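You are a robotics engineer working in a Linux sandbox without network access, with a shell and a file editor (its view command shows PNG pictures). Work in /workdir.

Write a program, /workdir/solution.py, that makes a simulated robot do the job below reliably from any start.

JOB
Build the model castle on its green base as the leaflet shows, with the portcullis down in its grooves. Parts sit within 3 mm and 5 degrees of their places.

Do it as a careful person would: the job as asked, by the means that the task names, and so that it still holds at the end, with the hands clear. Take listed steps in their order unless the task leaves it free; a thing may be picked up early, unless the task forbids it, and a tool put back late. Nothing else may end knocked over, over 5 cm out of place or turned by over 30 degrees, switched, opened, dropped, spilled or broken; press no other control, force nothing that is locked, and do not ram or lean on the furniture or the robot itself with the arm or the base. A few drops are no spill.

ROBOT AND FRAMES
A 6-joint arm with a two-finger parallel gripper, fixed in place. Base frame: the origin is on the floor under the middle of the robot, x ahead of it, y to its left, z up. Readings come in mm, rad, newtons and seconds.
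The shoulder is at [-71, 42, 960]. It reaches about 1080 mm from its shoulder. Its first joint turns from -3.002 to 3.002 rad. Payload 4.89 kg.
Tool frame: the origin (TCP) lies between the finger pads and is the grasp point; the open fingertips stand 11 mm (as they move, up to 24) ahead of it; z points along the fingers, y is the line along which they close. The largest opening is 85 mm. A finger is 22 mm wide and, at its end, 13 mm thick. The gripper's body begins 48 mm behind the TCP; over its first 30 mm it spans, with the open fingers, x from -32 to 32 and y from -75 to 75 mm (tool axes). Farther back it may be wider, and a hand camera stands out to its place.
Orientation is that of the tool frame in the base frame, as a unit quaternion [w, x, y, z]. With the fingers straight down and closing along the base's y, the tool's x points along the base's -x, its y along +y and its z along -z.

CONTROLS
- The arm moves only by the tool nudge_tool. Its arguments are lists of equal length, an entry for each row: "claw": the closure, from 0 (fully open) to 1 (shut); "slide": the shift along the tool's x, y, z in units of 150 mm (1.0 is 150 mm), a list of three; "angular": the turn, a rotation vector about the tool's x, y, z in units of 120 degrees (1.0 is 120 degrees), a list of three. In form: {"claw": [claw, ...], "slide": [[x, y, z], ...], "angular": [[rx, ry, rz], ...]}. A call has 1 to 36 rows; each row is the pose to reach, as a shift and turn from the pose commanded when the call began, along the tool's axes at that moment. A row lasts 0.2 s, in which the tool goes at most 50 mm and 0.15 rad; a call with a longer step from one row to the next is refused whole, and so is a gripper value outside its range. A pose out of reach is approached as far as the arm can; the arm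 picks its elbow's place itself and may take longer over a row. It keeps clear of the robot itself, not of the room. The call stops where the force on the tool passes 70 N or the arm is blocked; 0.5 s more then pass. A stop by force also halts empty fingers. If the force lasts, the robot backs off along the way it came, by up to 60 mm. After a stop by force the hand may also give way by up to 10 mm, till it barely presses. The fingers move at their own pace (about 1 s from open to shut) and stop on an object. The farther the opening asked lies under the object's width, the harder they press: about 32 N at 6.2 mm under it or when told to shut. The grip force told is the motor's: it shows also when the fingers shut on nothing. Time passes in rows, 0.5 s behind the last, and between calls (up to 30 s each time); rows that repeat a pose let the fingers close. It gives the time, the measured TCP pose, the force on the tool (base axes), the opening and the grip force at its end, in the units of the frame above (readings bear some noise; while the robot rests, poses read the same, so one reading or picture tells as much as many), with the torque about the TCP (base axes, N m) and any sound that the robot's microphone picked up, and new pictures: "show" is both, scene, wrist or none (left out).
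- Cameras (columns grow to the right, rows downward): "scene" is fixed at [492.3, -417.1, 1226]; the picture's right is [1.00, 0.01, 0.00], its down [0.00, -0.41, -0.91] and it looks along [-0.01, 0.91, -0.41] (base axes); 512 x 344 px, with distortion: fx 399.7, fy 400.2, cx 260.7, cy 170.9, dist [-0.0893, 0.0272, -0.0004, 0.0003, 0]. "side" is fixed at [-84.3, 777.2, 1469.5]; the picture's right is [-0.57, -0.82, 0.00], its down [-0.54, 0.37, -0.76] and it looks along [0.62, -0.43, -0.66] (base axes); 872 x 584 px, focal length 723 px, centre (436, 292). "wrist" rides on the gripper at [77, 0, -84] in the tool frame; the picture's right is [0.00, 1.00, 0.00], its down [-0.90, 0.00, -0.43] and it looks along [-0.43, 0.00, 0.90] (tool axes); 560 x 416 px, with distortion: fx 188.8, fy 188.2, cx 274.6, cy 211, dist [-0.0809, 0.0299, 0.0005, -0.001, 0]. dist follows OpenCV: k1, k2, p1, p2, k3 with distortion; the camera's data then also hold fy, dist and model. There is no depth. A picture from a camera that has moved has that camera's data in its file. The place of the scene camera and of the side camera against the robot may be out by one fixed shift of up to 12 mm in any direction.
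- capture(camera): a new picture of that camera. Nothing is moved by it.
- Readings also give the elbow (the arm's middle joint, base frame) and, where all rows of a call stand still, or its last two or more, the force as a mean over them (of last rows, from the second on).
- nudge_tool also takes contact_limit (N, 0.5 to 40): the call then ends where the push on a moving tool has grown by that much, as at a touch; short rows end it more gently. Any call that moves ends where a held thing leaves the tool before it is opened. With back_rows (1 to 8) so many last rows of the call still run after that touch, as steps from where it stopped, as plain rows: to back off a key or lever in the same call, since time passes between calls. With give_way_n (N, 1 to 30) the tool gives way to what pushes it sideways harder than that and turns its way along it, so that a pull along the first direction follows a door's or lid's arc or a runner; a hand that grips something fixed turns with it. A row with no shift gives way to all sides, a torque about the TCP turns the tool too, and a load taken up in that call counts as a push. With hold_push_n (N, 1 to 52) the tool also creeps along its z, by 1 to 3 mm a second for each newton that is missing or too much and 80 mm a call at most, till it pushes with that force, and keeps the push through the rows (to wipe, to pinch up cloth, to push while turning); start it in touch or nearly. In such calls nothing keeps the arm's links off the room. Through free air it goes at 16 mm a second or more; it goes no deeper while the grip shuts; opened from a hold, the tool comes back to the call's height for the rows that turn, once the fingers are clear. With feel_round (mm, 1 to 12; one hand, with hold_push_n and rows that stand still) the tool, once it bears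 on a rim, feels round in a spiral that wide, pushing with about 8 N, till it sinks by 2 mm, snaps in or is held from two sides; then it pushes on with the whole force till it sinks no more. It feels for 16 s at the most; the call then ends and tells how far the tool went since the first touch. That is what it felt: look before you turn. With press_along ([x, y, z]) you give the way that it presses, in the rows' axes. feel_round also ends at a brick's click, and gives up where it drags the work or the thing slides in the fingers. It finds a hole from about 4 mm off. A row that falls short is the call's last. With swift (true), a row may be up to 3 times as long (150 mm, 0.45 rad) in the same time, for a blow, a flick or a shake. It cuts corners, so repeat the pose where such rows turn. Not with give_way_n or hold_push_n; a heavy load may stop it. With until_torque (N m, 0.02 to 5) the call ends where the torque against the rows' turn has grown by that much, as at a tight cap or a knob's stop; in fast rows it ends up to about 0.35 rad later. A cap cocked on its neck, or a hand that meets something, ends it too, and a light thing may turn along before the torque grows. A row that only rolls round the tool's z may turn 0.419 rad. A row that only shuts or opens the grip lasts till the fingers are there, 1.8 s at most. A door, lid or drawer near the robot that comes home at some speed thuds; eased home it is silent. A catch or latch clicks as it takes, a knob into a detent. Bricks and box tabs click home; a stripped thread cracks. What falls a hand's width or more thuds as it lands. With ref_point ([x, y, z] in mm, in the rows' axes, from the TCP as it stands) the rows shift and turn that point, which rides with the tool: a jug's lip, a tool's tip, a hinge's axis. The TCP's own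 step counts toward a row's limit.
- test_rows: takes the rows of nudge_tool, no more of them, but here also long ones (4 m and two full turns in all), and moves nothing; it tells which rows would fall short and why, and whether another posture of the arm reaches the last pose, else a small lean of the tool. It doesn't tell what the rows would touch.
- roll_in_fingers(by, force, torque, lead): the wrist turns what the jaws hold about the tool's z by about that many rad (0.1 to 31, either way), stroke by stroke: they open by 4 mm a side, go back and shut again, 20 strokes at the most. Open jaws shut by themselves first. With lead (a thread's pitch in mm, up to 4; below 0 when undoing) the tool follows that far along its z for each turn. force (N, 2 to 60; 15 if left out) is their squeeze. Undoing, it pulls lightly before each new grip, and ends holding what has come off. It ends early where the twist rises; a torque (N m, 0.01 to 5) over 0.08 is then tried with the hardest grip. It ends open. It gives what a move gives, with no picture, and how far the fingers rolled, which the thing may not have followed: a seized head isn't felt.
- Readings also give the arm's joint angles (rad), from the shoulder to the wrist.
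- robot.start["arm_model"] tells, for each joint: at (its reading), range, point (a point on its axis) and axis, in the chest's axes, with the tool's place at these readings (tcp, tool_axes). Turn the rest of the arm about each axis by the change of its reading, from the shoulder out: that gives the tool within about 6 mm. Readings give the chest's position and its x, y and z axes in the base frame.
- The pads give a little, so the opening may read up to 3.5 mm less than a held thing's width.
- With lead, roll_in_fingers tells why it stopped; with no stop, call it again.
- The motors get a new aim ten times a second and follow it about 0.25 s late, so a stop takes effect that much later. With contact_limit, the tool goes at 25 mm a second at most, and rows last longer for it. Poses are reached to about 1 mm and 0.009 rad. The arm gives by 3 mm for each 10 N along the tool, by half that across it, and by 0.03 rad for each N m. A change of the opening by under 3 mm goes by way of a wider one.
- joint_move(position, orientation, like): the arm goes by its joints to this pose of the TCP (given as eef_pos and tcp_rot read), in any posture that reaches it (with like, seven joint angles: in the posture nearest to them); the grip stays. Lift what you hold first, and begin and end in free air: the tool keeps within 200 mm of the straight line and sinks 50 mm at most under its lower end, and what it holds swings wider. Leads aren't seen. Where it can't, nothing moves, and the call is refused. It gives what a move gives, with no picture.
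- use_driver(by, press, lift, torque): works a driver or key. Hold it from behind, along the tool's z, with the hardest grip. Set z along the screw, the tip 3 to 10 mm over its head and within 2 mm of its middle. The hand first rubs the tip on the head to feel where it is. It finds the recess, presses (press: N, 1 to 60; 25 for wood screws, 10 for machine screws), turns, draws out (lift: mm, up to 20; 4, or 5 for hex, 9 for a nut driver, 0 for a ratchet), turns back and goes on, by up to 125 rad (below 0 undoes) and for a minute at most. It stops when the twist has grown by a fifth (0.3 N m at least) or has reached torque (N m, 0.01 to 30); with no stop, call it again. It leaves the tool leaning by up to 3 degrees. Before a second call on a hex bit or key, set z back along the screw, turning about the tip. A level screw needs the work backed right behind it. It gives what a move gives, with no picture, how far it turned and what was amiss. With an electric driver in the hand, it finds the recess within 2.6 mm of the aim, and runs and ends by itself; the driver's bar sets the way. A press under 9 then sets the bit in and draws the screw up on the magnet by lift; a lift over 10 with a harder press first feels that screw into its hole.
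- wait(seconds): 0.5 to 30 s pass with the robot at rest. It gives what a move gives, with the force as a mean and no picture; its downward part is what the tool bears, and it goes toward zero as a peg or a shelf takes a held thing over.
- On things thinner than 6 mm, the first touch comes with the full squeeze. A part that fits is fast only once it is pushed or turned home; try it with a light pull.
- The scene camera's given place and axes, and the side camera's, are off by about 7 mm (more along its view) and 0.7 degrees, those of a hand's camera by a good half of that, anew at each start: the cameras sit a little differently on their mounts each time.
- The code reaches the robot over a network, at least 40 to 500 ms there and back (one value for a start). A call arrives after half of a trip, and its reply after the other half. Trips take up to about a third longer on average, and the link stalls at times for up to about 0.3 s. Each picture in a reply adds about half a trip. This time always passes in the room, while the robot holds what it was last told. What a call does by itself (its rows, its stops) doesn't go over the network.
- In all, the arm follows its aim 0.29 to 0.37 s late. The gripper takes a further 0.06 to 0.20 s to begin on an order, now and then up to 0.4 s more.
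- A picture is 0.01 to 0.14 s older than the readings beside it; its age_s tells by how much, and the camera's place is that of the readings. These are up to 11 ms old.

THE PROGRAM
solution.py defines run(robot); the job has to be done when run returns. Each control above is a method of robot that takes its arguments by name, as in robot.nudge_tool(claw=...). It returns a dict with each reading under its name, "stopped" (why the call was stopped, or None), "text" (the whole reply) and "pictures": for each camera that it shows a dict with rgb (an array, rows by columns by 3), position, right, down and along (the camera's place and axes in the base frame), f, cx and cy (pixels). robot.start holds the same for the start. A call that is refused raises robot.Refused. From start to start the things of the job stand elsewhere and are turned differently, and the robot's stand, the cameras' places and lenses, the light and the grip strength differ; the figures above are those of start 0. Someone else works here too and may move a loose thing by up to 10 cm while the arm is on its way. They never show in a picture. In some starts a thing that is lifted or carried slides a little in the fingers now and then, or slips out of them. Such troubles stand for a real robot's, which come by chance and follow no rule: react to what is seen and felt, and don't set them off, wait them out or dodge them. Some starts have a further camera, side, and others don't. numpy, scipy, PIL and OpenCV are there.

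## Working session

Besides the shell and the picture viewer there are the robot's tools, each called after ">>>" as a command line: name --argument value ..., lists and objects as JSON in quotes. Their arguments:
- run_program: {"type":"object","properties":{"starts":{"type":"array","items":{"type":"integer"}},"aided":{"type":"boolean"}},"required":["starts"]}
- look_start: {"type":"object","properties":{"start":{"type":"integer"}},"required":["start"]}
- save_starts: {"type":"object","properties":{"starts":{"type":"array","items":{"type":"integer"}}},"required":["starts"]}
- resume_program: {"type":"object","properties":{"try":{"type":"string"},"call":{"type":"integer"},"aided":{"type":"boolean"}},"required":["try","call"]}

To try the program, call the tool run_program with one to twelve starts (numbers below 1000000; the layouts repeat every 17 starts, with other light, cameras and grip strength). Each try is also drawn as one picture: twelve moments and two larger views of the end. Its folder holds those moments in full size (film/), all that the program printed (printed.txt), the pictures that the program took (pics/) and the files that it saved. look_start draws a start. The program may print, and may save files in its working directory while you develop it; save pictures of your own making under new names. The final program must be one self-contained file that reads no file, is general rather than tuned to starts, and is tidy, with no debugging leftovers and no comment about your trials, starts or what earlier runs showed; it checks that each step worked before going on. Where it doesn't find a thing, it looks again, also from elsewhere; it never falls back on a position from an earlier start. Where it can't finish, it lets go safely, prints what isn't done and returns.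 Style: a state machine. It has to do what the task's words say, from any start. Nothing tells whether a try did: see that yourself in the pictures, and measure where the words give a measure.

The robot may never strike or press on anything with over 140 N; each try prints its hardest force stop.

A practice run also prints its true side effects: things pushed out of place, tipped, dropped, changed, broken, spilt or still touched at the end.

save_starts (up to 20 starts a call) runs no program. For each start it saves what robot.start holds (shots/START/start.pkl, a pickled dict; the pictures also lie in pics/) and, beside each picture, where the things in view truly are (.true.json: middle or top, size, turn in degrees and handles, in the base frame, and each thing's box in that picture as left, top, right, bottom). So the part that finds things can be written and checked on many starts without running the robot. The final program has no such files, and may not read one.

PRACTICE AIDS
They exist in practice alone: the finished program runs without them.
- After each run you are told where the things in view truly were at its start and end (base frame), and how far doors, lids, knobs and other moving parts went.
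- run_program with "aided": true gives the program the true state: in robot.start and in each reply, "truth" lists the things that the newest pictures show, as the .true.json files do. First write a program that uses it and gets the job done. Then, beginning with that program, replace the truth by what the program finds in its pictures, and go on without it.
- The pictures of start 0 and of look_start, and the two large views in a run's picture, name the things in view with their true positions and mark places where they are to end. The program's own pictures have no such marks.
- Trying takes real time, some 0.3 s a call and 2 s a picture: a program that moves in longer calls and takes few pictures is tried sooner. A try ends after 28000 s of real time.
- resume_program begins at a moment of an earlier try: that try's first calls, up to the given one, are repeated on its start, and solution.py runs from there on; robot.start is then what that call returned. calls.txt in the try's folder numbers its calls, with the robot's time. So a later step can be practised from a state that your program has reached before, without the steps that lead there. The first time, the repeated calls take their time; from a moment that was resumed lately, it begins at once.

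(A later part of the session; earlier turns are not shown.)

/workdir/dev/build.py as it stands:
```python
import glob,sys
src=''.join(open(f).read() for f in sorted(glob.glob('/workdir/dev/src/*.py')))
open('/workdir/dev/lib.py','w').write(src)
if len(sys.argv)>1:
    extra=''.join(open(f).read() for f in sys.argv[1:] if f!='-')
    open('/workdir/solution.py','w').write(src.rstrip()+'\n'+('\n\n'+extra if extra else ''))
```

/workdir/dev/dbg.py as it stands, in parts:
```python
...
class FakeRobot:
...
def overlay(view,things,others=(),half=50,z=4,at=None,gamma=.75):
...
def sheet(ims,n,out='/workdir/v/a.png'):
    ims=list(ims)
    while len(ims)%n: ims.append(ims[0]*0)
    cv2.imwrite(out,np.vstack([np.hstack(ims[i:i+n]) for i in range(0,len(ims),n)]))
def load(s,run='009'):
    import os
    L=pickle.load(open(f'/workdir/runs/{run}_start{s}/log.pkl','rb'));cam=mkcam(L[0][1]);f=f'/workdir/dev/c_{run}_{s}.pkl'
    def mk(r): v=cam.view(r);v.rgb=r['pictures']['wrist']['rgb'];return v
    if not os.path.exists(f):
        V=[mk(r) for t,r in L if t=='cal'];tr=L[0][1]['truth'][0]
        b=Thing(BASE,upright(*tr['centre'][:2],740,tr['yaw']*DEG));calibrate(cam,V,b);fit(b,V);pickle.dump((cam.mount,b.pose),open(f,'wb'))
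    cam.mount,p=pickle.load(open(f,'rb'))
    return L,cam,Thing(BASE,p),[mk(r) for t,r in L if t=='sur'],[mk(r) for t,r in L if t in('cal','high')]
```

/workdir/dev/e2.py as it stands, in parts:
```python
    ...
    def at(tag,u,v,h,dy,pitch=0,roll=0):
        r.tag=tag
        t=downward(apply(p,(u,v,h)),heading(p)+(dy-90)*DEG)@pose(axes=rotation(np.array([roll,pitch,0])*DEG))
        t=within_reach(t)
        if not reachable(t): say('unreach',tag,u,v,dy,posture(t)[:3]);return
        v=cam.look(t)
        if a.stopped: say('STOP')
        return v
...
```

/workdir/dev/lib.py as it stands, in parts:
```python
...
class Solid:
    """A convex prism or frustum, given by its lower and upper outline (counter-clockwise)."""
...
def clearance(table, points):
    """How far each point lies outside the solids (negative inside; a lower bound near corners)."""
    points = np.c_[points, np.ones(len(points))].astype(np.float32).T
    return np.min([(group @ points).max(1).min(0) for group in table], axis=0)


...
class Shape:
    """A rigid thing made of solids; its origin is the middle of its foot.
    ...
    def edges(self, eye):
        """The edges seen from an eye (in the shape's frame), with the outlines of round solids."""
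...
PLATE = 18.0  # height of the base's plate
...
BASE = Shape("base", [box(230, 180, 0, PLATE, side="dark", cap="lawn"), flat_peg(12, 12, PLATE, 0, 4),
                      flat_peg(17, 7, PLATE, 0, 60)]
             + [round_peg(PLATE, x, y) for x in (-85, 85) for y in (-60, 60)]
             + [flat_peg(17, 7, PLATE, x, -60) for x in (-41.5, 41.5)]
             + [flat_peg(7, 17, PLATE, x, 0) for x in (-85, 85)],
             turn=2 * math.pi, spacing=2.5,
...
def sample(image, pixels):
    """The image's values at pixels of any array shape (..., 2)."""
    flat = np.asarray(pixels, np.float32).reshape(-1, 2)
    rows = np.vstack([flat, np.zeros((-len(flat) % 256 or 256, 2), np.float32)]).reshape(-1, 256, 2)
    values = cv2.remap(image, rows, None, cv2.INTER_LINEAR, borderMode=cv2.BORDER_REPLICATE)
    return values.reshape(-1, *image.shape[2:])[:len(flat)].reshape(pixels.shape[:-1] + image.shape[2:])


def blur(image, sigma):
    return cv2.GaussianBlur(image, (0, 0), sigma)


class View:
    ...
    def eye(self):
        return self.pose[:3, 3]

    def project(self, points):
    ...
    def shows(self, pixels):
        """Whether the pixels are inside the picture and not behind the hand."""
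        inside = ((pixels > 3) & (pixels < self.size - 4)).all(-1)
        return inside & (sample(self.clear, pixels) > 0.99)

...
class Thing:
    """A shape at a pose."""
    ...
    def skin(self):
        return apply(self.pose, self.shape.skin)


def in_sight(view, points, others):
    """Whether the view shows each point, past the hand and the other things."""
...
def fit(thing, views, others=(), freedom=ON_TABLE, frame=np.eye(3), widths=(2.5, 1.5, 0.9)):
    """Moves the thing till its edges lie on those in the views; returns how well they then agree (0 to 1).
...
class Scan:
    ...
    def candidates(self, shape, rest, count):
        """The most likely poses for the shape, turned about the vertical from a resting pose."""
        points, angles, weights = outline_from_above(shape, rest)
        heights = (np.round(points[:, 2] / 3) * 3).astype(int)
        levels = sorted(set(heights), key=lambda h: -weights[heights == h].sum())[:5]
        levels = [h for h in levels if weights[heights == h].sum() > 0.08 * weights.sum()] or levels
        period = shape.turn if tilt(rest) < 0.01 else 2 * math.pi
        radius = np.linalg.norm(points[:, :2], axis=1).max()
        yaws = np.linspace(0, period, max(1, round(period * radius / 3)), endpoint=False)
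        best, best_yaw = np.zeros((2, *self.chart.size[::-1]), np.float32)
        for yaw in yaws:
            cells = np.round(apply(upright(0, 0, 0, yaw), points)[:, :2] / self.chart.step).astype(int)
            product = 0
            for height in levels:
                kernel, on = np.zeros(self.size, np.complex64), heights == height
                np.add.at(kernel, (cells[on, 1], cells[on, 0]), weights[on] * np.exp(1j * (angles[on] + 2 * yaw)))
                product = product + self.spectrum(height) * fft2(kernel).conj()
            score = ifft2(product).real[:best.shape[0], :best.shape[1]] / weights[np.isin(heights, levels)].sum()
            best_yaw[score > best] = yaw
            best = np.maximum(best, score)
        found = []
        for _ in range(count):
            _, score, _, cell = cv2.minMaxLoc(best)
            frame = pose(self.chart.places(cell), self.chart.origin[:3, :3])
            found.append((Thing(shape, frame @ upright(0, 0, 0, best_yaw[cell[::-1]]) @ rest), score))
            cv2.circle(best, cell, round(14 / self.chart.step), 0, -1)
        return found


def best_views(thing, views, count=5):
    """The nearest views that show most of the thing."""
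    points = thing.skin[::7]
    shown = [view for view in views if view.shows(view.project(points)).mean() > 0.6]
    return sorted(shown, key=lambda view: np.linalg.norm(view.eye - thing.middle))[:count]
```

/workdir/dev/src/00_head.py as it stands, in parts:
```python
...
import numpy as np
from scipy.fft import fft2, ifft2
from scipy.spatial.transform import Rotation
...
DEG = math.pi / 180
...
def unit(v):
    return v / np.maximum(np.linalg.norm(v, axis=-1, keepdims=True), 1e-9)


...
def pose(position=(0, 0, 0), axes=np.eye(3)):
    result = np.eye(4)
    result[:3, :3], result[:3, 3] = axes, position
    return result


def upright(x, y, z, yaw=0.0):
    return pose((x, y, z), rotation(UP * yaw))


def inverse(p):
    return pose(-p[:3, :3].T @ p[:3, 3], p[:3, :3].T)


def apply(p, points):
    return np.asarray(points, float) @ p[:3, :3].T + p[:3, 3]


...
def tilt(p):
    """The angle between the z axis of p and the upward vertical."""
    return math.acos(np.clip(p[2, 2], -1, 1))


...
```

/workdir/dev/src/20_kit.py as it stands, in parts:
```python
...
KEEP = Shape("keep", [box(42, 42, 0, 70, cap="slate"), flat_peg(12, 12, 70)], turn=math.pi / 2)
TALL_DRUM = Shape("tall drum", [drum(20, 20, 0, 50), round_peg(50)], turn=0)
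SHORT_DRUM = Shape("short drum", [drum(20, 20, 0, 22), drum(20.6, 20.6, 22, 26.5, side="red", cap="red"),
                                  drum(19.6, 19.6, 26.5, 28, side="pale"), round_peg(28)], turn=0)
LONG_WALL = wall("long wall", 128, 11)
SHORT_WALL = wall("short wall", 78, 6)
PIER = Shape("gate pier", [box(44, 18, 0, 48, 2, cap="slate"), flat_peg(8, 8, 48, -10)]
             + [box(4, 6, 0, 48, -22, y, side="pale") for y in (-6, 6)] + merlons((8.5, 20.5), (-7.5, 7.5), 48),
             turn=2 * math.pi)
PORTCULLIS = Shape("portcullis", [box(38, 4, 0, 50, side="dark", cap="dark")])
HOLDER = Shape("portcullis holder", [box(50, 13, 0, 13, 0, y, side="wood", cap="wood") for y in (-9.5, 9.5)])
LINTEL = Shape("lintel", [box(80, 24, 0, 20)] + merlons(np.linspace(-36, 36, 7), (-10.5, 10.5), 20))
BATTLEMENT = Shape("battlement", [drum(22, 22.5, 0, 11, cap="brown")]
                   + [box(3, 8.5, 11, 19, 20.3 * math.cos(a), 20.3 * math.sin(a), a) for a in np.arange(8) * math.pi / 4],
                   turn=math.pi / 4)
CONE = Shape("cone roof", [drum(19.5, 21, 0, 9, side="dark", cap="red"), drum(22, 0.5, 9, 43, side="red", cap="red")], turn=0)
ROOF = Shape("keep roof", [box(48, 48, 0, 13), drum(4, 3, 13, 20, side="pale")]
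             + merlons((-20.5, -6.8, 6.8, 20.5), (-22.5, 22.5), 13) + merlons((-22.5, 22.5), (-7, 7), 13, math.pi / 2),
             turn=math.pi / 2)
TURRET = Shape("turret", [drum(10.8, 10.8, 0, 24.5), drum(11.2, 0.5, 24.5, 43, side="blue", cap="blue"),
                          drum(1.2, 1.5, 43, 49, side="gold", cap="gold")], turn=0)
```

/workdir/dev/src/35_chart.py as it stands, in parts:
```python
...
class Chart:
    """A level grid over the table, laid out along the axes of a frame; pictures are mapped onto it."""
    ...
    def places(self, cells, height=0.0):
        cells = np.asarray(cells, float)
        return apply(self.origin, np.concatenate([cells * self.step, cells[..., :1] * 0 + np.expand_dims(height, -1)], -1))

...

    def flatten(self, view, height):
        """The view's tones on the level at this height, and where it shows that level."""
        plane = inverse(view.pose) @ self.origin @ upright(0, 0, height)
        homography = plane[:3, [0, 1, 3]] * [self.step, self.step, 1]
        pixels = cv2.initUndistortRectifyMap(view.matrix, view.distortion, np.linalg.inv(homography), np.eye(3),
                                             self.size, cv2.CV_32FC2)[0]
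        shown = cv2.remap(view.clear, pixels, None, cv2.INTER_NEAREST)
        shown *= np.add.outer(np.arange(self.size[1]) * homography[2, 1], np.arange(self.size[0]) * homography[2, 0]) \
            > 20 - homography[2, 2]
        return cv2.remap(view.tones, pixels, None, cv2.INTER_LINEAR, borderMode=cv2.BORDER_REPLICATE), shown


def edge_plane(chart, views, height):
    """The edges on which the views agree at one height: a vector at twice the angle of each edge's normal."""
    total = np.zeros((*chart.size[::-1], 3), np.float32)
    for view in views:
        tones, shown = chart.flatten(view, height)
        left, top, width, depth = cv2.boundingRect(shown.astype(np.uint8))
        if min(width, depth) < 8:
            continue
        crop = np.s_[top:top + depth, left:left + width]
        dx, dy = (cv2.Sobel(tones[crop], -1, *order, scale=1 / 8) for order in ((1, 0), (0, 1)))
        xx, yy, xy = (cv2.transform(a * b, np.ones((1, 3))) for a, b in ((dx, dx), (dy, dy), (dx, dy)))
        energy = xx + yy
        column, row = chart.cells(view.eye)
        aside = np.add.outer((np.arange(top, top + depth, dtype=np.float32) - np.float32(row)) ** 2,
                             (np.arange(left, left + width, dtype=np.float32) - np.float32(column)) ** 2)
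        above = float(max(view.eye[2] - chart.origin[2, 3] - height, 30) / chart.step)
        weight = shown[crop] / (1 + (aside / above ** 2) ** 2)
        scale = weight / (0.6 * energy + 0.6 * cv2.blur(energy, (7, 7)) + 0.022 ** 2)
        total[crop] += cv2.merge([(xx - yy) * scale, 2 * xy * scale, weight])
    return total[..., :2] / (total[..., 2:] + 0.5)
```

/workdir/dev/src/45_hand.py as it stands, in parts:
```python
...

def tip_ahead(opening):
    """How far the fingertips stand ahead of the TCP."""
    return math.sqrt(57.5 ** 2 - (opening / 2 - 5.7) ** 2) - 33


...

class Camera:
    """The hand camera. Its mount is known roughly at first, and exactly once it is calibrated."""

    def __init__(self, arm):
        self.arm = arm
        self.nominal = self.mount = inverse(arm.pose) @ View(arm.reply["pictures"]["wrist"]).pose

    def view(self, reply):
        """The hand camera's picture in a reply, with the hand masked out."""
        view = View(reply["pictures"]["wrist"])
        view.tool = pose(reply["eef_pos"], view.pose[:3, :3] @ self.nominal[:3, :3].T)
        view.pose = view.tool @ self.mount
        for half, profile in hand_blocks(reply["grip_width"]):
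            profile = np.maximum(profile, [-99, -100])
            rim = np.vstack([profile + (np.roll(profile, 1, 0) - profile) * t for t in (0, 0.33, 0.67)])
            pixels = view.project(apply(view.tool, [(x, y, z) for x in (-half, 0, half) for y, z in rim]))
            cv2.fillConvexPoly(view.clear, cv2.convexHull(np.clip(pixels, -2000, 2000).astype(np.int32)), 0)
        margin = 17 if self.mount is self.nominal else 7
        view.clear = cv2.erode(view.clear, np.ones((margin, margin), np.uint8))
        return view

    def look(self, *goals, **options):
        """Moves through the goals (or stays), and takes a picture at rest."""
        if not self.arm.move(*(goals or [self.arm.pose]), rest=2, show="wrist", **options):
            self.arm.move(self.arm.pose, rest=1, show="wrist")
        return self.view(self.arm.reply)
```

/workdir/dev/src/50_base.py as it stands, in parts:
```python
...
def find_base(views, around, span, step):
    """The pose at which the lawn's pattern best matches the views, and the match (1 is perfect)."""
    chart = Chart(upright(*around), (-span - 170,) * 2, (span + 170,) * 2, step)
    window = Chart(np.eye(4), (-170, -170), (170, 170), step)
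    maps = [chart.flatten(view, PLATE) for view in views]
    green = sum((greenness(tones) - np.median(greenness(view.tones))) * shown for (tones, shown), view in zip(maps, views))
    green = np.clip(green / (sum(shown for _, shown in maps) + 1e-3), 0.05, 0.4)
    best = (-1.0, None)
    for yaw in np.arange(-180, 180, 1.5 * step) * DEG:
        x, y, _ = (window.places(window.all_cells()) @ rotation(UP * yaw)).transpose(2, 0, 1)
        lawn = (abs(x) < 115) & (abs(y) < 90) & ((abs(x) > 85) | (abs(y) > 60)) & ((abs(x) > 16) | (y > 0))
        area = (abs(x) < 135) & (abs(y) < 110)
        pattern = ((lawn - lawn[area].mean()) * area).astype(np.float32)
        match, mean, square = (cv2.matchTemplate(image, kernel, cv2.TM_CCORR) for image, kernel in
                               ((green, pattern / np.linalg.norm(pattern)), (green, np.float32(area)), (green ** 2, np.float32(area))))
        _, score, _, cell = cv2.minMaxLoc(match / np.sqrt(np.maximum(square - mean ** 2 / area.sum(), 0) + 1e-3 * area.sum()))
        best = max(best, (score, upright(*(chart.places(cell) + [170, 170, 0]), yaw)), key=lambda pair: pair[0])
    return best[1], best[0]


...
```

```bash
cd /workdir/dev; python3 - <<'E'
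s=open('src/45_hand.py').read()
s=s.replace('''        self.arm = arm
''','''        self.arm, self.white, self.bare = arm, np.zeros(3, np.float32), []
''')
s=s.replace('''        margin = 17''','''        view.tones -= self.white
        view.free = bareness(view.tones, self.bare)
        margin = 17''')
s=s.replace('''class Camera:''','''def bareness(tones, colours):
    """How surely each pixel shows a bare surface: smooth, and of one of these colours."""
    tones = blur(tones, 1.1)
    miss = np.full(tones.shape[:2], 9, np.float32)
    for colour in colours:
        miss = np.minimum(miss, np.hypot(tones[..., 1] - colour[0], 0.7 * (tones[..., 2] - colour[1])))
    ripple = np.sqrt(blur((tones[..., 0] - blur(tones[..., 0], 1.5)) ** 2, 1.5))
    return np.clip((0.13 - miss) / 0.05, 0, 1) * np.clip((0.03 - ripple) / 0.018, 0, 1)


class Camera:''')
s=s.replace('''    def look(self''','''    def learn_colours(self, views, base):
        """Takes the base's pegs as white, and the colour round the base as the table's."""
        def colour(points):
            pixels = [view.project(apply(base.pose, points)) for view in views]
            return np.median(np.vstack([sample(v.tones, p)[v.shows(p)] for v, p in zip(views, pixels)]), axis=0)
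        white = colour([(x + d, y, PLATE + 7) for x in (-85, 85) for y in (-60, 60) for d in (-2, 0, 2)])
        table = colour([(x, y, 0) for x in range(-200, 201, 8) for y in range(-90, 180, 8) if abs(x) > 140 or y > 115])
        self.white, self.bare = self.white + white, [(table - white)[1:], MAT_COLOUR]

    def look(self''')
s=s.replace('def tip_ahead','MAT_COLOUR = (-0.16, -0.19)\n\n\ndef tip_ahead')
open('src/45_hand.py','w').write(s)
s=open('src/35_chart.py').read()
s=s.replace('''    def flatten(self, view, height):
        """The view's tones on the level at this height, and where it shows that level."""''','''    def flatten(self, view, image, height):
        """An image of the view mapped onto the level at this height, and where the view shows that level."""''').replace('cv2.remap(view.tones','cv2.remap(image').replace('chart.flatten(view, height)','chart.flatten(view, view.tones, height)')
s+='''def filled_plane(chart, views, height):
    """How surely the level at this height is taken up: no view sees bare table through it."""
    seen_through = sum(np.multiply(*chart.flatten(view, view.free, height)) for view in views)
    return np.clip(1.3 - seen_through, 0, 1)


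'''
open('src/35_chart.py','w').write(s)
s=open('src/50_base.py').read().replace('chart.flatten(view, PLATE)','chart.flatten(view, view.tones, PLATE)');open('src/50_base.py','w').write(s)
s=open('dbg.py').read().replace("    return L,cam,Thing(BASE,p)","    cam.learn_colours([mk(r) for t,r in L if t=='cal'],Thing(BASE,p))\n    return L,cam,Thing(BASE,p)");open('dbg.py','w').write(s)
E
python3 build.py; cat > t8.py <<'E'
from dbg import *
ims=[]
for s in (18,19,23,24,25,29,31,32):
    L,cam,b,V,C=load(s)
    ch=Chart(b.pose,(-500,-170),(400,450),1.5)
    t0=time.time();H=np.arange(2,90,6);F=np.array([filled_plane(ch,V,h) for h in H]);print(time.time()-t0,cam.bare[0])
    h=np.cumprod(F>.5,0).sum(0)*6
    im=cv2.applyColorMap((h*2.8).astype(np.uint8),cv2.COLORMAP_TURBO);im[h==0]=0
    ims.append(im[::-1])
sheet(ims,3)
E
python3 t8.py
```

```text
1.4021382331848145 [0.22149889 0.30143672]
1.6723194122314453 [0.22170335 0.27784073]
1.2518434524536133 [0.21963756 0.30396536]
1.0746979713439941 [0.22639768 0.30232432]
1.2039055824279785 [0.22564429 0.30560505]
1.2689614295959473 [0.2422187 0.2949543]
1.3743269443511963 [0.22539818 0.3092066 ]
1.605921983718872 [0.2514374  0.30590996]
```

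View /workdir/v/a.png

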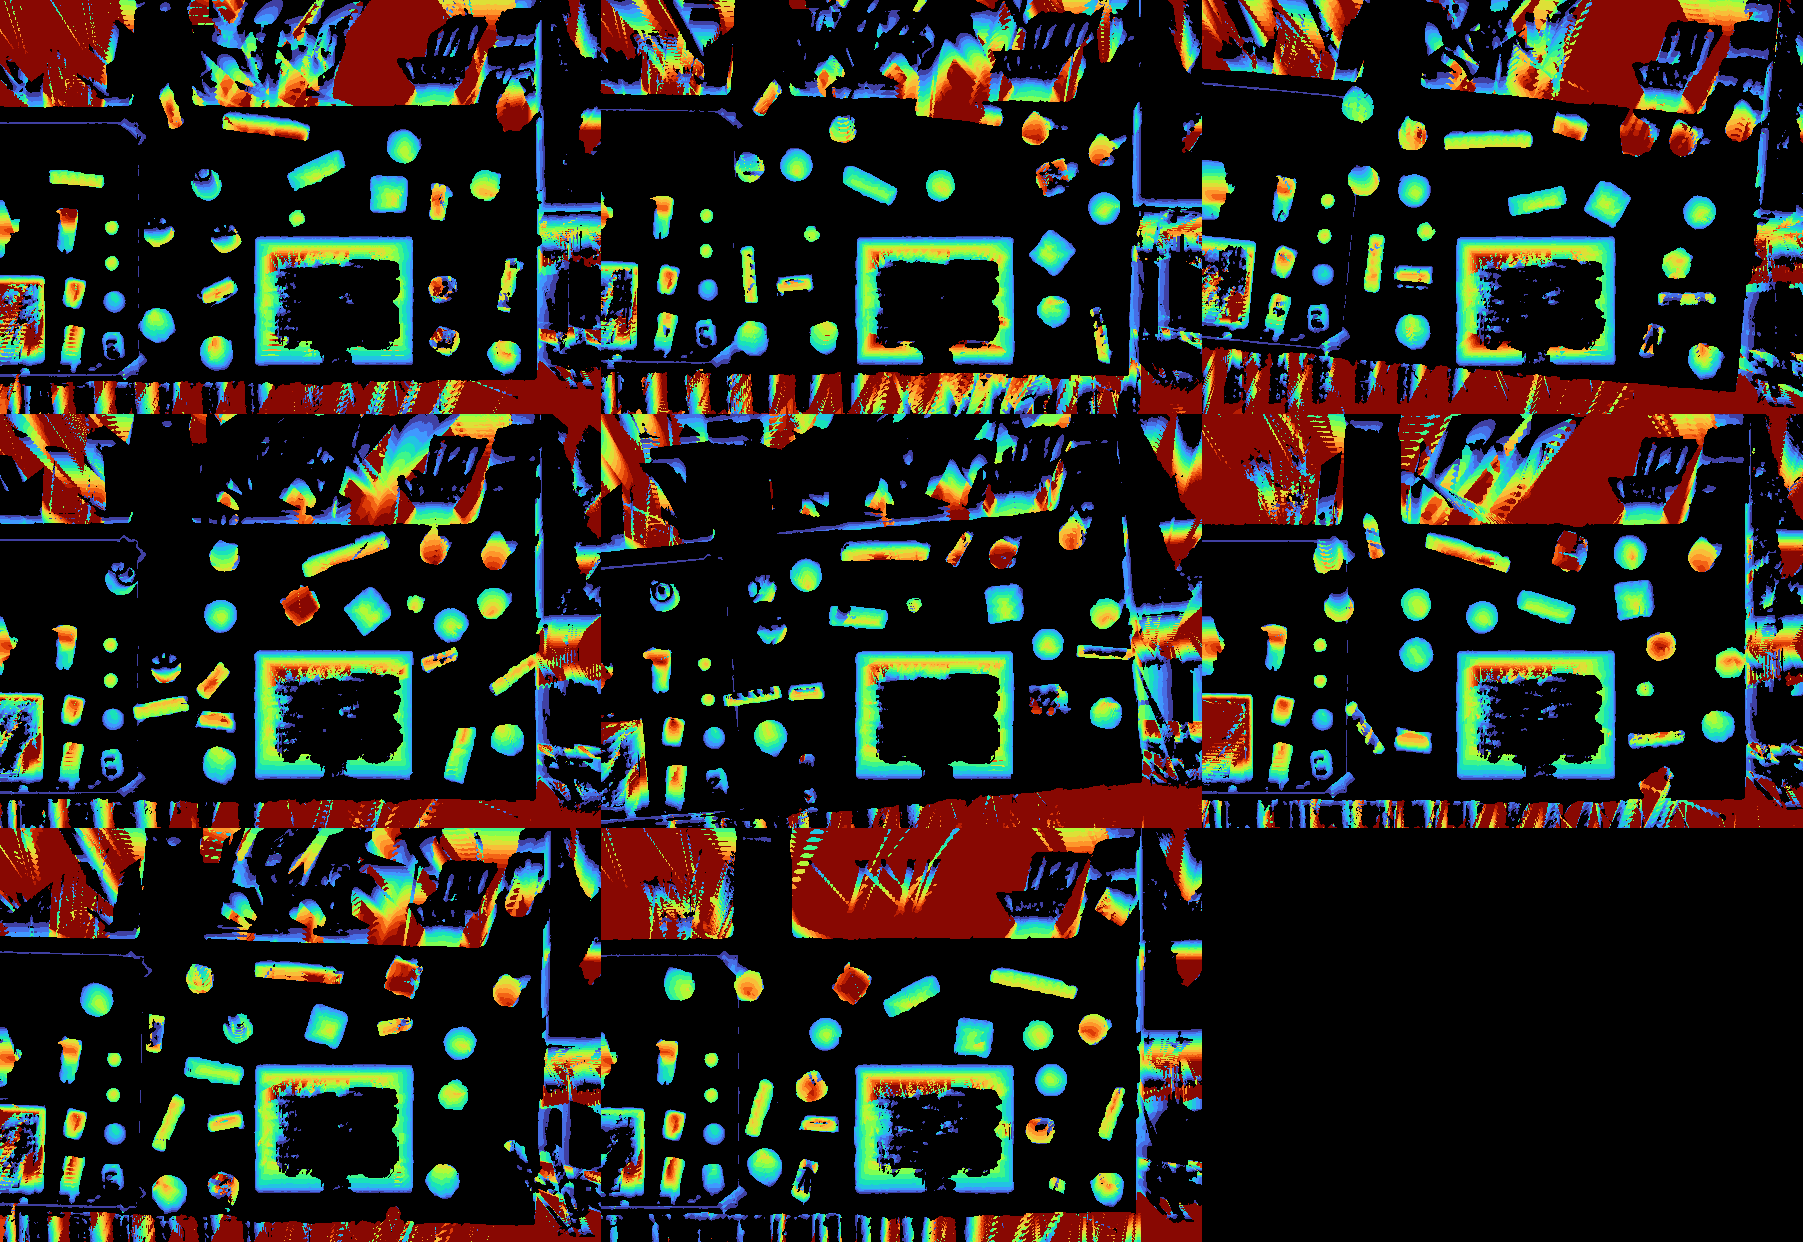

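```bash
cd /workdir/dev; python3 - <<'E'
s=open('src/35_chart.py').read()
s=s[:s.index('def filled_plane')]+'''def filled_plane(chart, views, height):
    """How surely the level at this height is taken up: few of the views see bare table through it."""
    maps = [chart.flatten(view, view.free, height) for view in views]
    bare = sum(free * shown for free, shown in maps) / (sum(shown for _, shown in maps) + 0.5)
    return np.clip(1.25 - 2.5 * bare, 0, 1)


'''
open('src/35_chart.py','w').write(s)
s=open('src/20_kit.py').read()
s=s.replace('LINTEL =','PORTCULLIS_IN_HOLDER = Shape("portcullis in its holder", PORTCULLIS.solids + HOLDER.solids)\nLINTEL =')
open('src/20_kit.py','w').write(s)
E
cat > src/55_find.py <<'E'
# ---------------------------------------------------------------- finding parts

# For each material: its chroma (with the pegs as white) and how far it may be from that.
COLOURS = {"pale": (0.02, 0.03, 0.13), "slate": (0.05, 0.06, 0.14), "stone": (0.10, 0.12, 0.18), "wood": (0.36, 0.42, 0.25),
           "dark": (0.45, 0.33, 0.25), "brown": (0.58, 0.26, 0.25), "red": (1.4, 0.25, 0.95), "blue": (-0.6, -0.7, 0.5),
           "gold": (0.2, 0.3, 1.5), "lawn": (-0.1, 0.6, 0.6)}


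def colour_match(thing, views, others=()):
    """How much of the thing's visible surface has the colour it should, with each material counting."""
    points, normals = thing.skin, thing.shape.skin_normal @ thing.pose[:3, :3].T
    wanted = np.array([COLOURS[m] for m in thing.shape.skin_material])
    seen, right = np.zeros((2, len(points)))
    for view in views:
        shown = ((unit(view.eye - points) * normals).sum(1) > 0.3) & in_sight(view, points + 0.5 * normals, [thing, *others])
        pixels = view.project(points)
        chroma = np.mean([sample(view.tones, pixels + d) for d in ((0.7, 0.7), (-0.7, 0.7), (0.7, -0.7), (-0.7, -0.7))], 0)[:, 1:]
        seen += shown
        right += shown * (np.linalg.norm(chroma - wanted[:, :2], axis=1) < wanted[:, 2])
    groups = [thing.shape.skin_material == m for m in set(thing.shape.skin_material)]
    return float(sum(right[g].sum() / math.sqrt(seen[g].sum() + 1) for g in groups)
                 / (sum(seen[g].sum() / math.sqrt(seen[g].sum() + 1) for g in groups) + 1))


def best_views(thing, views, count=5):
    """The nearest views that show most of the thing."""
    points = thing.skin[::7]
    shown = [view for view in views if view.shows(view.project(points)).mean() > 0.6]
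    return sorted(shown, key=lambda view: np.linalg.norm(view.eye - thing.middle))[:count]


def template(shape, rest):
    """What a resting shape should leave on the charts: (kind of plane, height, points, values) for each."""
    points, ways, weights = shape.edges(apply(inverse(rest), (0.1, 0.2, 5000)))
    points, ways = apply(rest, points), ways @ rest[:3, :3].T
    weights = weights * np.hypot(ways[:, 0], ways[:, 1]) ** 2 * np.where(points[:, 2] < 1.5, 0.25, 1)
    heights = (np.round(points[:, 2] / 3) * 3).astype(int)
    levels = sorted(set(heights), key=lambda h: -weights[heights == h].sum())[:3]
    values = -weights * np.exp(2j * np.arctan2(ways[:, 1], ways[:, 0])) / weights[np.isin(heights, levels)].sum()
    terms = [(edge_plane, h, points[heights == h], values[heights == h]) for h in levels]
    span = np.arange(-shape.reach - 35, shape.reach + 35, 2.0)
    for height in (6, 6 * round(apply(rest, shape.corners)[:, 2].max() * 0.11)):
        grid = np.array([(x, y, height) for x in span for y in span])
        distance = clearance(shape.hull, apply(inverse(rest), grid))
        inside, ring = distance < -0.5, (distance > 4) & (distance < 10)
        values = 0.2 * (inside / max(inside.sum(), 1) - ring / max(ring.sum(), 1))
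        terms.append((filled_plane, height, grid[inside | ring], values[inside | ring]))
    return terms


class Scan:
    """Scores every place and turn of a shape against what several views show of the table."""

    def __init__(self, chart, views):
        self.chart, self.views, self.spectra = chart, views, {}
        self.size = tuple(next_fast_len(n + 30) for n in chart.size[::-1])

    def spectrum(self, kind, height):
        if (kind, height) not in self.spectra:
            plane = blur(kind(self.chart, self.views, height), 0.7)
            plane = plane if plane.ndim == 2 else plane[..., 0] + np.complex64(1j) * plane[..., 1]
            self.spectra[kind, height] = fft2(plane, self.size)
        return self.spectra[kind, height]

    def candidates(self, shape, rest, count, allowed):
        """The most likely poses for the shape, turned about the vertical from a resting pose."""
        terms = template(shape, rest)
        period = shape.turn if tilt(rest) < 0.01 else 2 * math.pi
        best, best_yaw = np.zeros((2, *allowed.shape), np.float32)
        for yaw in np.linspace(0, period, max(1, round(period * shape.reach / 3.5)), endpoint=False):
            product = 0
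            for kind, height, points, values in terms:
                cells = np.round(apply(upright(0, 0, 0, yaw), points)[:, :2] / self.chart.step).astype(int)
                kernel = np.zeros(self.size, np.complex64)
                np.add.at(kernel, (cells[:, 1], cells[:, 0]), values * np.exp(2j * yaw * (kind is edge_plane)))
                product = product + self.spectrum(kind, height) * fft2(kernel).conj()
            score = ifft2(product).real[:best.shape[0], :best.shape[1]] * allowed
            best_yaw[score > best] = yaw
            best = np.maximum(best, score)
        found = []
        for _ in range(count):
            _, score, _, cell = cv2.minMaxLoc(best)
            frame = pose(self.chart.places(cell), self.chart.origin[:3, :3])
            found.append((Thing(shape, frame @ upright(0, 0, 0, best_yaw[cell[::-1]]) @ rest), score))
            cv2.circle(best, cell, round(14 / self.chart.step), 0, -1)
        return found


E
sed -i 's/import fft2, ifft2/import fft2, ifft2, next_fast_len/' src/00_head.py
python3 build.py; cat > t9.py <<'E'
from dbg import *
import sys
KIT=[(KEEP,1),(TALL_DRUM,4),(LONG_WALL,1),(SHORT_WALL,2),(PIER,2),(PORTCULLIS_IN_HOLDER,1),(LINTEL,1),(BATTLEMENT,2),(SHORT_DRUM,2),(CONE,2),(ROOF,1),(TURRET,1)]
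for s in sys.argv[1:]:
    L,cam,b,V,C=load(int(s));print('==',s)
    ch=Chart(b.pose,(-500,-170),(400,450),2);sc=Scan(ch,V);t0=time.time();R=[]
    for sh,n in KIT:
        c=sc.candidates(sh,np.eye(4),n+4,np.ones(ch.size[::-1]));o=[]
        for t,x in c:
            W=best_views(t,V);a=fit(t,W);k=colour_match(t,W);o.append(f'{x*100:.0f}/{a*100:.0f}/{k*100:.0f}');R.append((sh.name,t.pose,x,a,k))
        print(f'{sh.name[:10]:10}',' '.join(o[:n]),'|',' '.join(o[n:n+3]))
    print(time.time()-t0);pickle.dump(R,open(f'cand_{s}.pkl','wb'))
E
(python3 t9.py 19 18 24 31 > /tmp/a &  python3 t9.py 25 23 29 32 > /tmp/b; wait); cat /tmp/a /tmp/b
```

```text
== 19
keep       76/84/84 | 43/43/54 42/45/58 41/32/0
tall drum  93/83/92 89/82/81 89/84/70 82/81/89 | 47/50/0 41/47/50 38/48/53
long wall  33/49/10 | 32/68/96 30/46/63 29/38/57
short wall 51/71/94 40/72/84 | 38/56/76 37/59/83 34/46/79
gate pier  47/48/80 47/53/1 | 46/77/93 43/47/71 40/45/76
portcullis 72/80/92 | 49/75/92 47/48/57 47/78/93
lintel     51/73/91 | 48/52/74 45/59/12 41/55/53
battlement 66/70/3 60/72/3 | 43/55/23 42/55/32 39/68/71
short drum 107/84/67 102/83/68 | 57/55/16 57/53/17 56/62/31
cone roof  115/91/94 106/91/85 | 64/71/56 60/66/55 57/60/10
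keep roof  60/72/91 | 50/36/16 50/40/10 48/44/49
turret     105/84/80 | 53/47/15 51/64/16 48/45/14
12.039330005645752
== 18
keep       55/77/92 | 40/45/62 40/33/49 39/32/51
tall drum  90/88/74 88/87/87 84/85/84 84/87/73 | 45/53/0 40/47/54 40/46/39
long wall  37/73/95 | 34/43/12 30/41/8 29/41/50
short wall 50/77/82 45/74/74 | 37/59/70 35/60/69 34/39/9
gate pier  52/79/82 48/52/67 | 45/47/63 45/79/93 44/48/66
portcullis 64/82/85 | 46/56/51 43/59/28 42/52/0
lintel     50/77/91 | 50/53/66 46/55/54 43/60/16
battlement 58/69/2 56/71/2 | 40/55/23 39/55/32 39/74/80
short drum 104/87/64 102/87/71 | 59/53/16 59/54/16 55/59/31
cone roof  107/91/82 100/92/82 | 64/71/61 57/65/57 57/58/8
keep roof  53/77/97 | 51/35/2 49/47/25 49/36/15
turret     96/87/80 | 54/48/15 48/43/14 47/63/49
11.731924295425415
== 24
keep       73/82/88 | 40/38/68 39/50/63 38/47/48
tall drum  89/85/80 87/85/93 85/89/71 81/84/95 | 44/55/0 42/50/62 41/52/34
long wall  35/42/15 | 32/41/23 32/39/22 31/34/35
short wall 41/75/93 41/79/94 | 34/60/76 34/40/12 33/53/7
gate pier  49/82/79 47/80/87 | 43/51/70 40/53/73 38/61/4
portcullis 63/82/75 | 47/54/49 43/82/76 41/52/51
lintel     46/77/73 | 42/61/14 39/54/65 38/50/71
battlement 62/72/3 54/75/5 | 41/59/17 40/52/31 38/71/63
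short drum 98/86/75 96/86/57 | 54/56/16 53/61/17 51/63/24
cone roof  109/93/89 103/91/93 | 61/61/5 57/71/45 57/69/61
keep roof  51/34/11 | 50/74/91 49/47/34 48/44/49
turret     98/88/76 | 54/47/16 49/43/14 48/61/16
11.513486623764038
== 31
keep       68/84/84 | 42/39/49 41/40/57 37/41/54
tall drum  92/85/78 89/86/95 79/86/81 70/84/95 | 45/54/0 40/45/32 38/44/51
long wall  43/72/93 | 35/43/15 34/65/94 33/38/50
short wall 45/78/92 37/67/88 | 37/66/94 35/62/80 35/49/6
gate pier  54/78/95 51/79/84 | 47/58/77 43/54/77 40/57/80
portcullis 64/80/84 | 46/54/53 44/55/45 44/52/37
lintel     45/74/90 | 44/51/72 43/62/17 42/57/82
battlement 61/74/3 61/74/0 | 40/54/22 40/56/30 36/71/71
short drum 106/87/57 104/85/59 | 63/56/16 53/59/28 52/53/15
cone roof  110/92/89 107/92/86 | 63/66/56 58/59/16 56/63/9
keep roof  54/76/94 | 51/34/7 51/36/0 49/42/40
turret     71/88/69 | 55/47/15 49/45/14 48/59/15
18.750706911087036
== 25
keep       76/84/82 | 41/51/72 39/38/34 38/38/60
tall drum  96/86/64 94/85/60 88/81/92 85/84/95 | 51/50/36 44/51/0 40/45/63
long wall  43/68/95 | 34/42/11 33/58/48 33/60/60
short wall 50/74/85 41/76/85 | 37/64/88 36/66/77 36/63/93
gate pier  47/76/90 46/50/72 | 44/55/72 43/52/0 42/50/72
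portcullis 63/79/88 | 49/59/57 44/51/11 43/48/15
lintel     54/75/89 | 43/58/80 42/48/59 42/59/87
battlement 68/72/3 62/73/2 | 45/56/18 42/69/65 39/50/34
short drum 103/85/75 95/84/60 | 62/55/17 57/53/16 56/63/25
cone roof  113/92/97 106/92/84 | 62/60/3 60/74/70 58/68/48
keep roof  62/76/94 | 51/36/8 51/37/9 50/46/37
turret     101/87/77 | 61/46/12 59/66/14 57/46/12
12.07851243019104
== 23
keep       55/79/91 | 41/43/55 40/38/57 40/37/46
tall drum  89/86/88 84/88/76 83/86/96 78/84/94 | 44/51/0 43/52/36 37/41/7
long wall  41/75/96 | 33/49/47 33/42/8 32/52/49
short wall 49/77/76 39/65/67 | 39/78/92 36/68/87 36/64/64
gate pier  46/53/54 46/79/79 | 44/55/57 43/52/57 43/79/78
portcullis 57/80/85 | 45/46/27 43/45/32 42/46/25
lintel     50/77/90 | 44/57/87 43/53/71 42/54/71
battlement 62/71/4 62/70/3 | 37/54/33 33/73/79 33/72/71
short drum 95/86/68 88/85/65 | 55/56/17 51/59/26 50/56/16
cone roof  109/92/91 105/92/86 | 59/72/62 55/69/58 54/61/10
keep roof  52/79/92 | 51/38/9 51/37/10 48/39/31
turret     98/88/82 | 48/64/57 46/63/15 44/50/14
11.830507755279541
== 29
keep       65/83/74 | 44/39/55 44/40/69 41/36/54
tall drum  93/87/90 91/87/78 91/85/94 78/85/81 | 42/52/0 40/45/49 36/43/9
long wall  39/74/95 | 34/40/8 29/60/76 29/47/59
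short wall 47/77/87 45/75/88 | 38/57/6 37/65/72 36/59/78
gate pier  49/78/92 44/59/74 | 43/50/67 41/55/67 40/51/0
portcullis 66/80/86 | 47/49/46 45/49/81 44/50/37
lintel     47/55/59 | 46/76/91 42/57/74 42/57/16
battlement 63/72/2 58/71/2 | 42/73/65 41/72/79 41/50/27
short drum 106/86/74 96/86/66 | 60/53/16 55/62/24 54/57/16
cone roof  107/92/89 102/92/82 | 67/73/76 60/71/43 57/59/13
keep roof  61/77/96 | 51/37/6 49/40/1 48/39/31
turret     103/87/76 | 62/46/12 52/59/12 52/46/13
11.552657127380371
== 32
keep       72/84/95 | 44/41/59 38/41/50 38/43/53
tall drum  90/85/82 89/87/73 83/87/83 83/85/91 | 48/51/41 45/53/0 41/43/55
long wall  41/73/91 | 35/42/12 33/42/11 31/65/85
short wall 43/74/73 41/77/91 | 37/40/9 36/69/84 35/49/4
gate pier  44/55/65 43/55/69 | 40/47/76 40/83/82 39/52/65
portcullis 60/81/84 | 49/54/49 42/80/84 42/45/20
lintel     48/77/92 | 47/55/49 43/62/15 42/53/66
battlement 64/75/3 64/72/2 | 43/61/17 40/50/32 33/71/65
short drum 102/84/69 98/85/63 | 55/61/30 53/56/17 53/55/16
cone roof  112/93/92 111/93/96 | 61/61/4 61/72/59 56/67/56
keep roof  53/78/94 | 51/37/10 51/35/8 50/49/43
turret     91/87/77 | 52/44/15 48/44/14 47/61/16
19.287781476974487
```

```bash
cd /workdir/dev; cat > t12.py <<'E'
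from dbg import *
import collections
print(collections.Counter(BATTLEMENT.skin_material.tolist()), len(BATTLEMENT.skin))
L,cam,b,V,C=load(19);R=pickle.load(open('cand_19.pkl','rb'))
t=Thing(BATTLEMENT,[r[1] for r in R if r[0]=='battlement'][0]);W=best_views(t,V)
for v in W:
    P=t.skin;N=t.shape.skin_normal@t.pose[:3,:3].T
    ok=((unit(v.eye-P)*N).sum(1)>.3)&in_sight(v,P+.5*N,[t]);c=sample(v.tones,v.project(P))
    print({m:(int((ok&(t.shape.skin_material==m)).sum()),np.median(c[ok&(t.shape.skin_material==m)],0).round(2).tolist()) for m in ('brown','pale','stone')})
ims=[overlay(v,[t],half=28,z=6) for v in W[:4]]
def board(w,lean,h=262):
    d=h*math.tan(lean*DEG)
    return Shape('leaflet',[Solid(np.array([(-w,0,0),(0,0,0),(0,d+2,0),(-w,d+2,0)],float),np.array([(-w,d,h),(0,d,h),(0,d+2,h),(-w,d+2,h)],float),'pale','pale')],spacing=10)
for s in (19,32):
  L,cam,b,V,C=load(s)
  best=[]
  for w in (410,416,422,428,434):
    for lean in (26,28,30,32):
        t=Thing(board(w,lean),b.pose@upright(207,283,0));a=fit(t,V[10:],widths=(4,4,4,3,2,1));best.append((round(a,3),w,lean,apply(inverse(b.pose),t.pose[:3,3]).round(1).tolist(),t))
  best.sort(key=lambda x:-x[0]);print([x[:4] for x in best[:4]]);t=best[0][4]
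  ims+=[overlay(v,[t],half=168,z=1,at=p) for v,p in ((V[14],apply(t.pose,(-400,0,50))),(V[-2],apply(t.pose,(0,0,50))))]
sheet(ims,4)
E
python3 t12.py
```

```text
Counter({'stone': 265, 'brown': 77, 'pale': 16}) 358
{'brown': (77, [-1.2200000286102295, 1.559999942779541, 0.18000000715255737]), 'pale': (16, [-1.1100000143051147, 0.9100000262260437, 0.18000000715255737]), 'stone': (0, [nan, nan, nan])}
{'brown': (76, [-1.3200000524520874, 1.7899999618530273, 0.2800000011920929]), 'pale': (16, [-0.9700000286102295, 0.75, 0.30000001192092896]), 'stone': (16, [-1.0099999904632568, 0.8700000047683716, 0.25])}
{'brown': (70, [-1.1200000047683716, 1.5399999618530273, 0.1599999964237213]), 'pale': (16, [-0.699999988079071, 0.6600000262260437, 0.18000000715255737]), 'stone': (20, [-0.7400000095367432, 0.9100000262260437, 0.14000000059604645])}
{'brown': (74, [-1.0399999618530273, 1.8899999856948853, 0.3100000023841858]), 'pale': (16, [-0.800000011920929, 0.699999988079071, 0.3199999928474426]), 'stone': (41, [-0.9100000262260437, 0.9399999976158142, 0.30000001192092896])}
{'brown': (69, [-1.1699999570846558, 1.809999942779541, 0.25999999046325684]), 'pale': (16, [-0.8199999928474426, 0.7300000190734863, 0.27000001072883606]), 'stone': (45, [-1.1100000143051147, 1.2699999809265137, 0.25999999046325684])}
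[(0.857, 422, 28, [206.9, 303.3, 0.0]), (0.841, 422, 30, [206.2, 302.7, 0.0]), (0.767, 422, 32, [205.6, 302.5, 0.0]), (0.692, 416, 30, [203.1, 305.0, 0.0])]
[(0.86, 422, 28, [210.7, 289.4, 0.0]), (0.83, 422, 30, [209.5, 288.8, 0.0]), (0.797, 410, 28, [209.9, 289.7, 0.0]), (0.768, 410, 30, [209.1, 288.9, 0.0])]
numpy/_core/fromnumeric.py:3860: RuntimeWarning: Mean of empty slice.
  return _methods._mean(a, axis=axis, dtype=dtype,
numpy/_core/_methods.py:136: RuntimeWarning: invalid value encountered in divide
  ret = um.true_divide(
```

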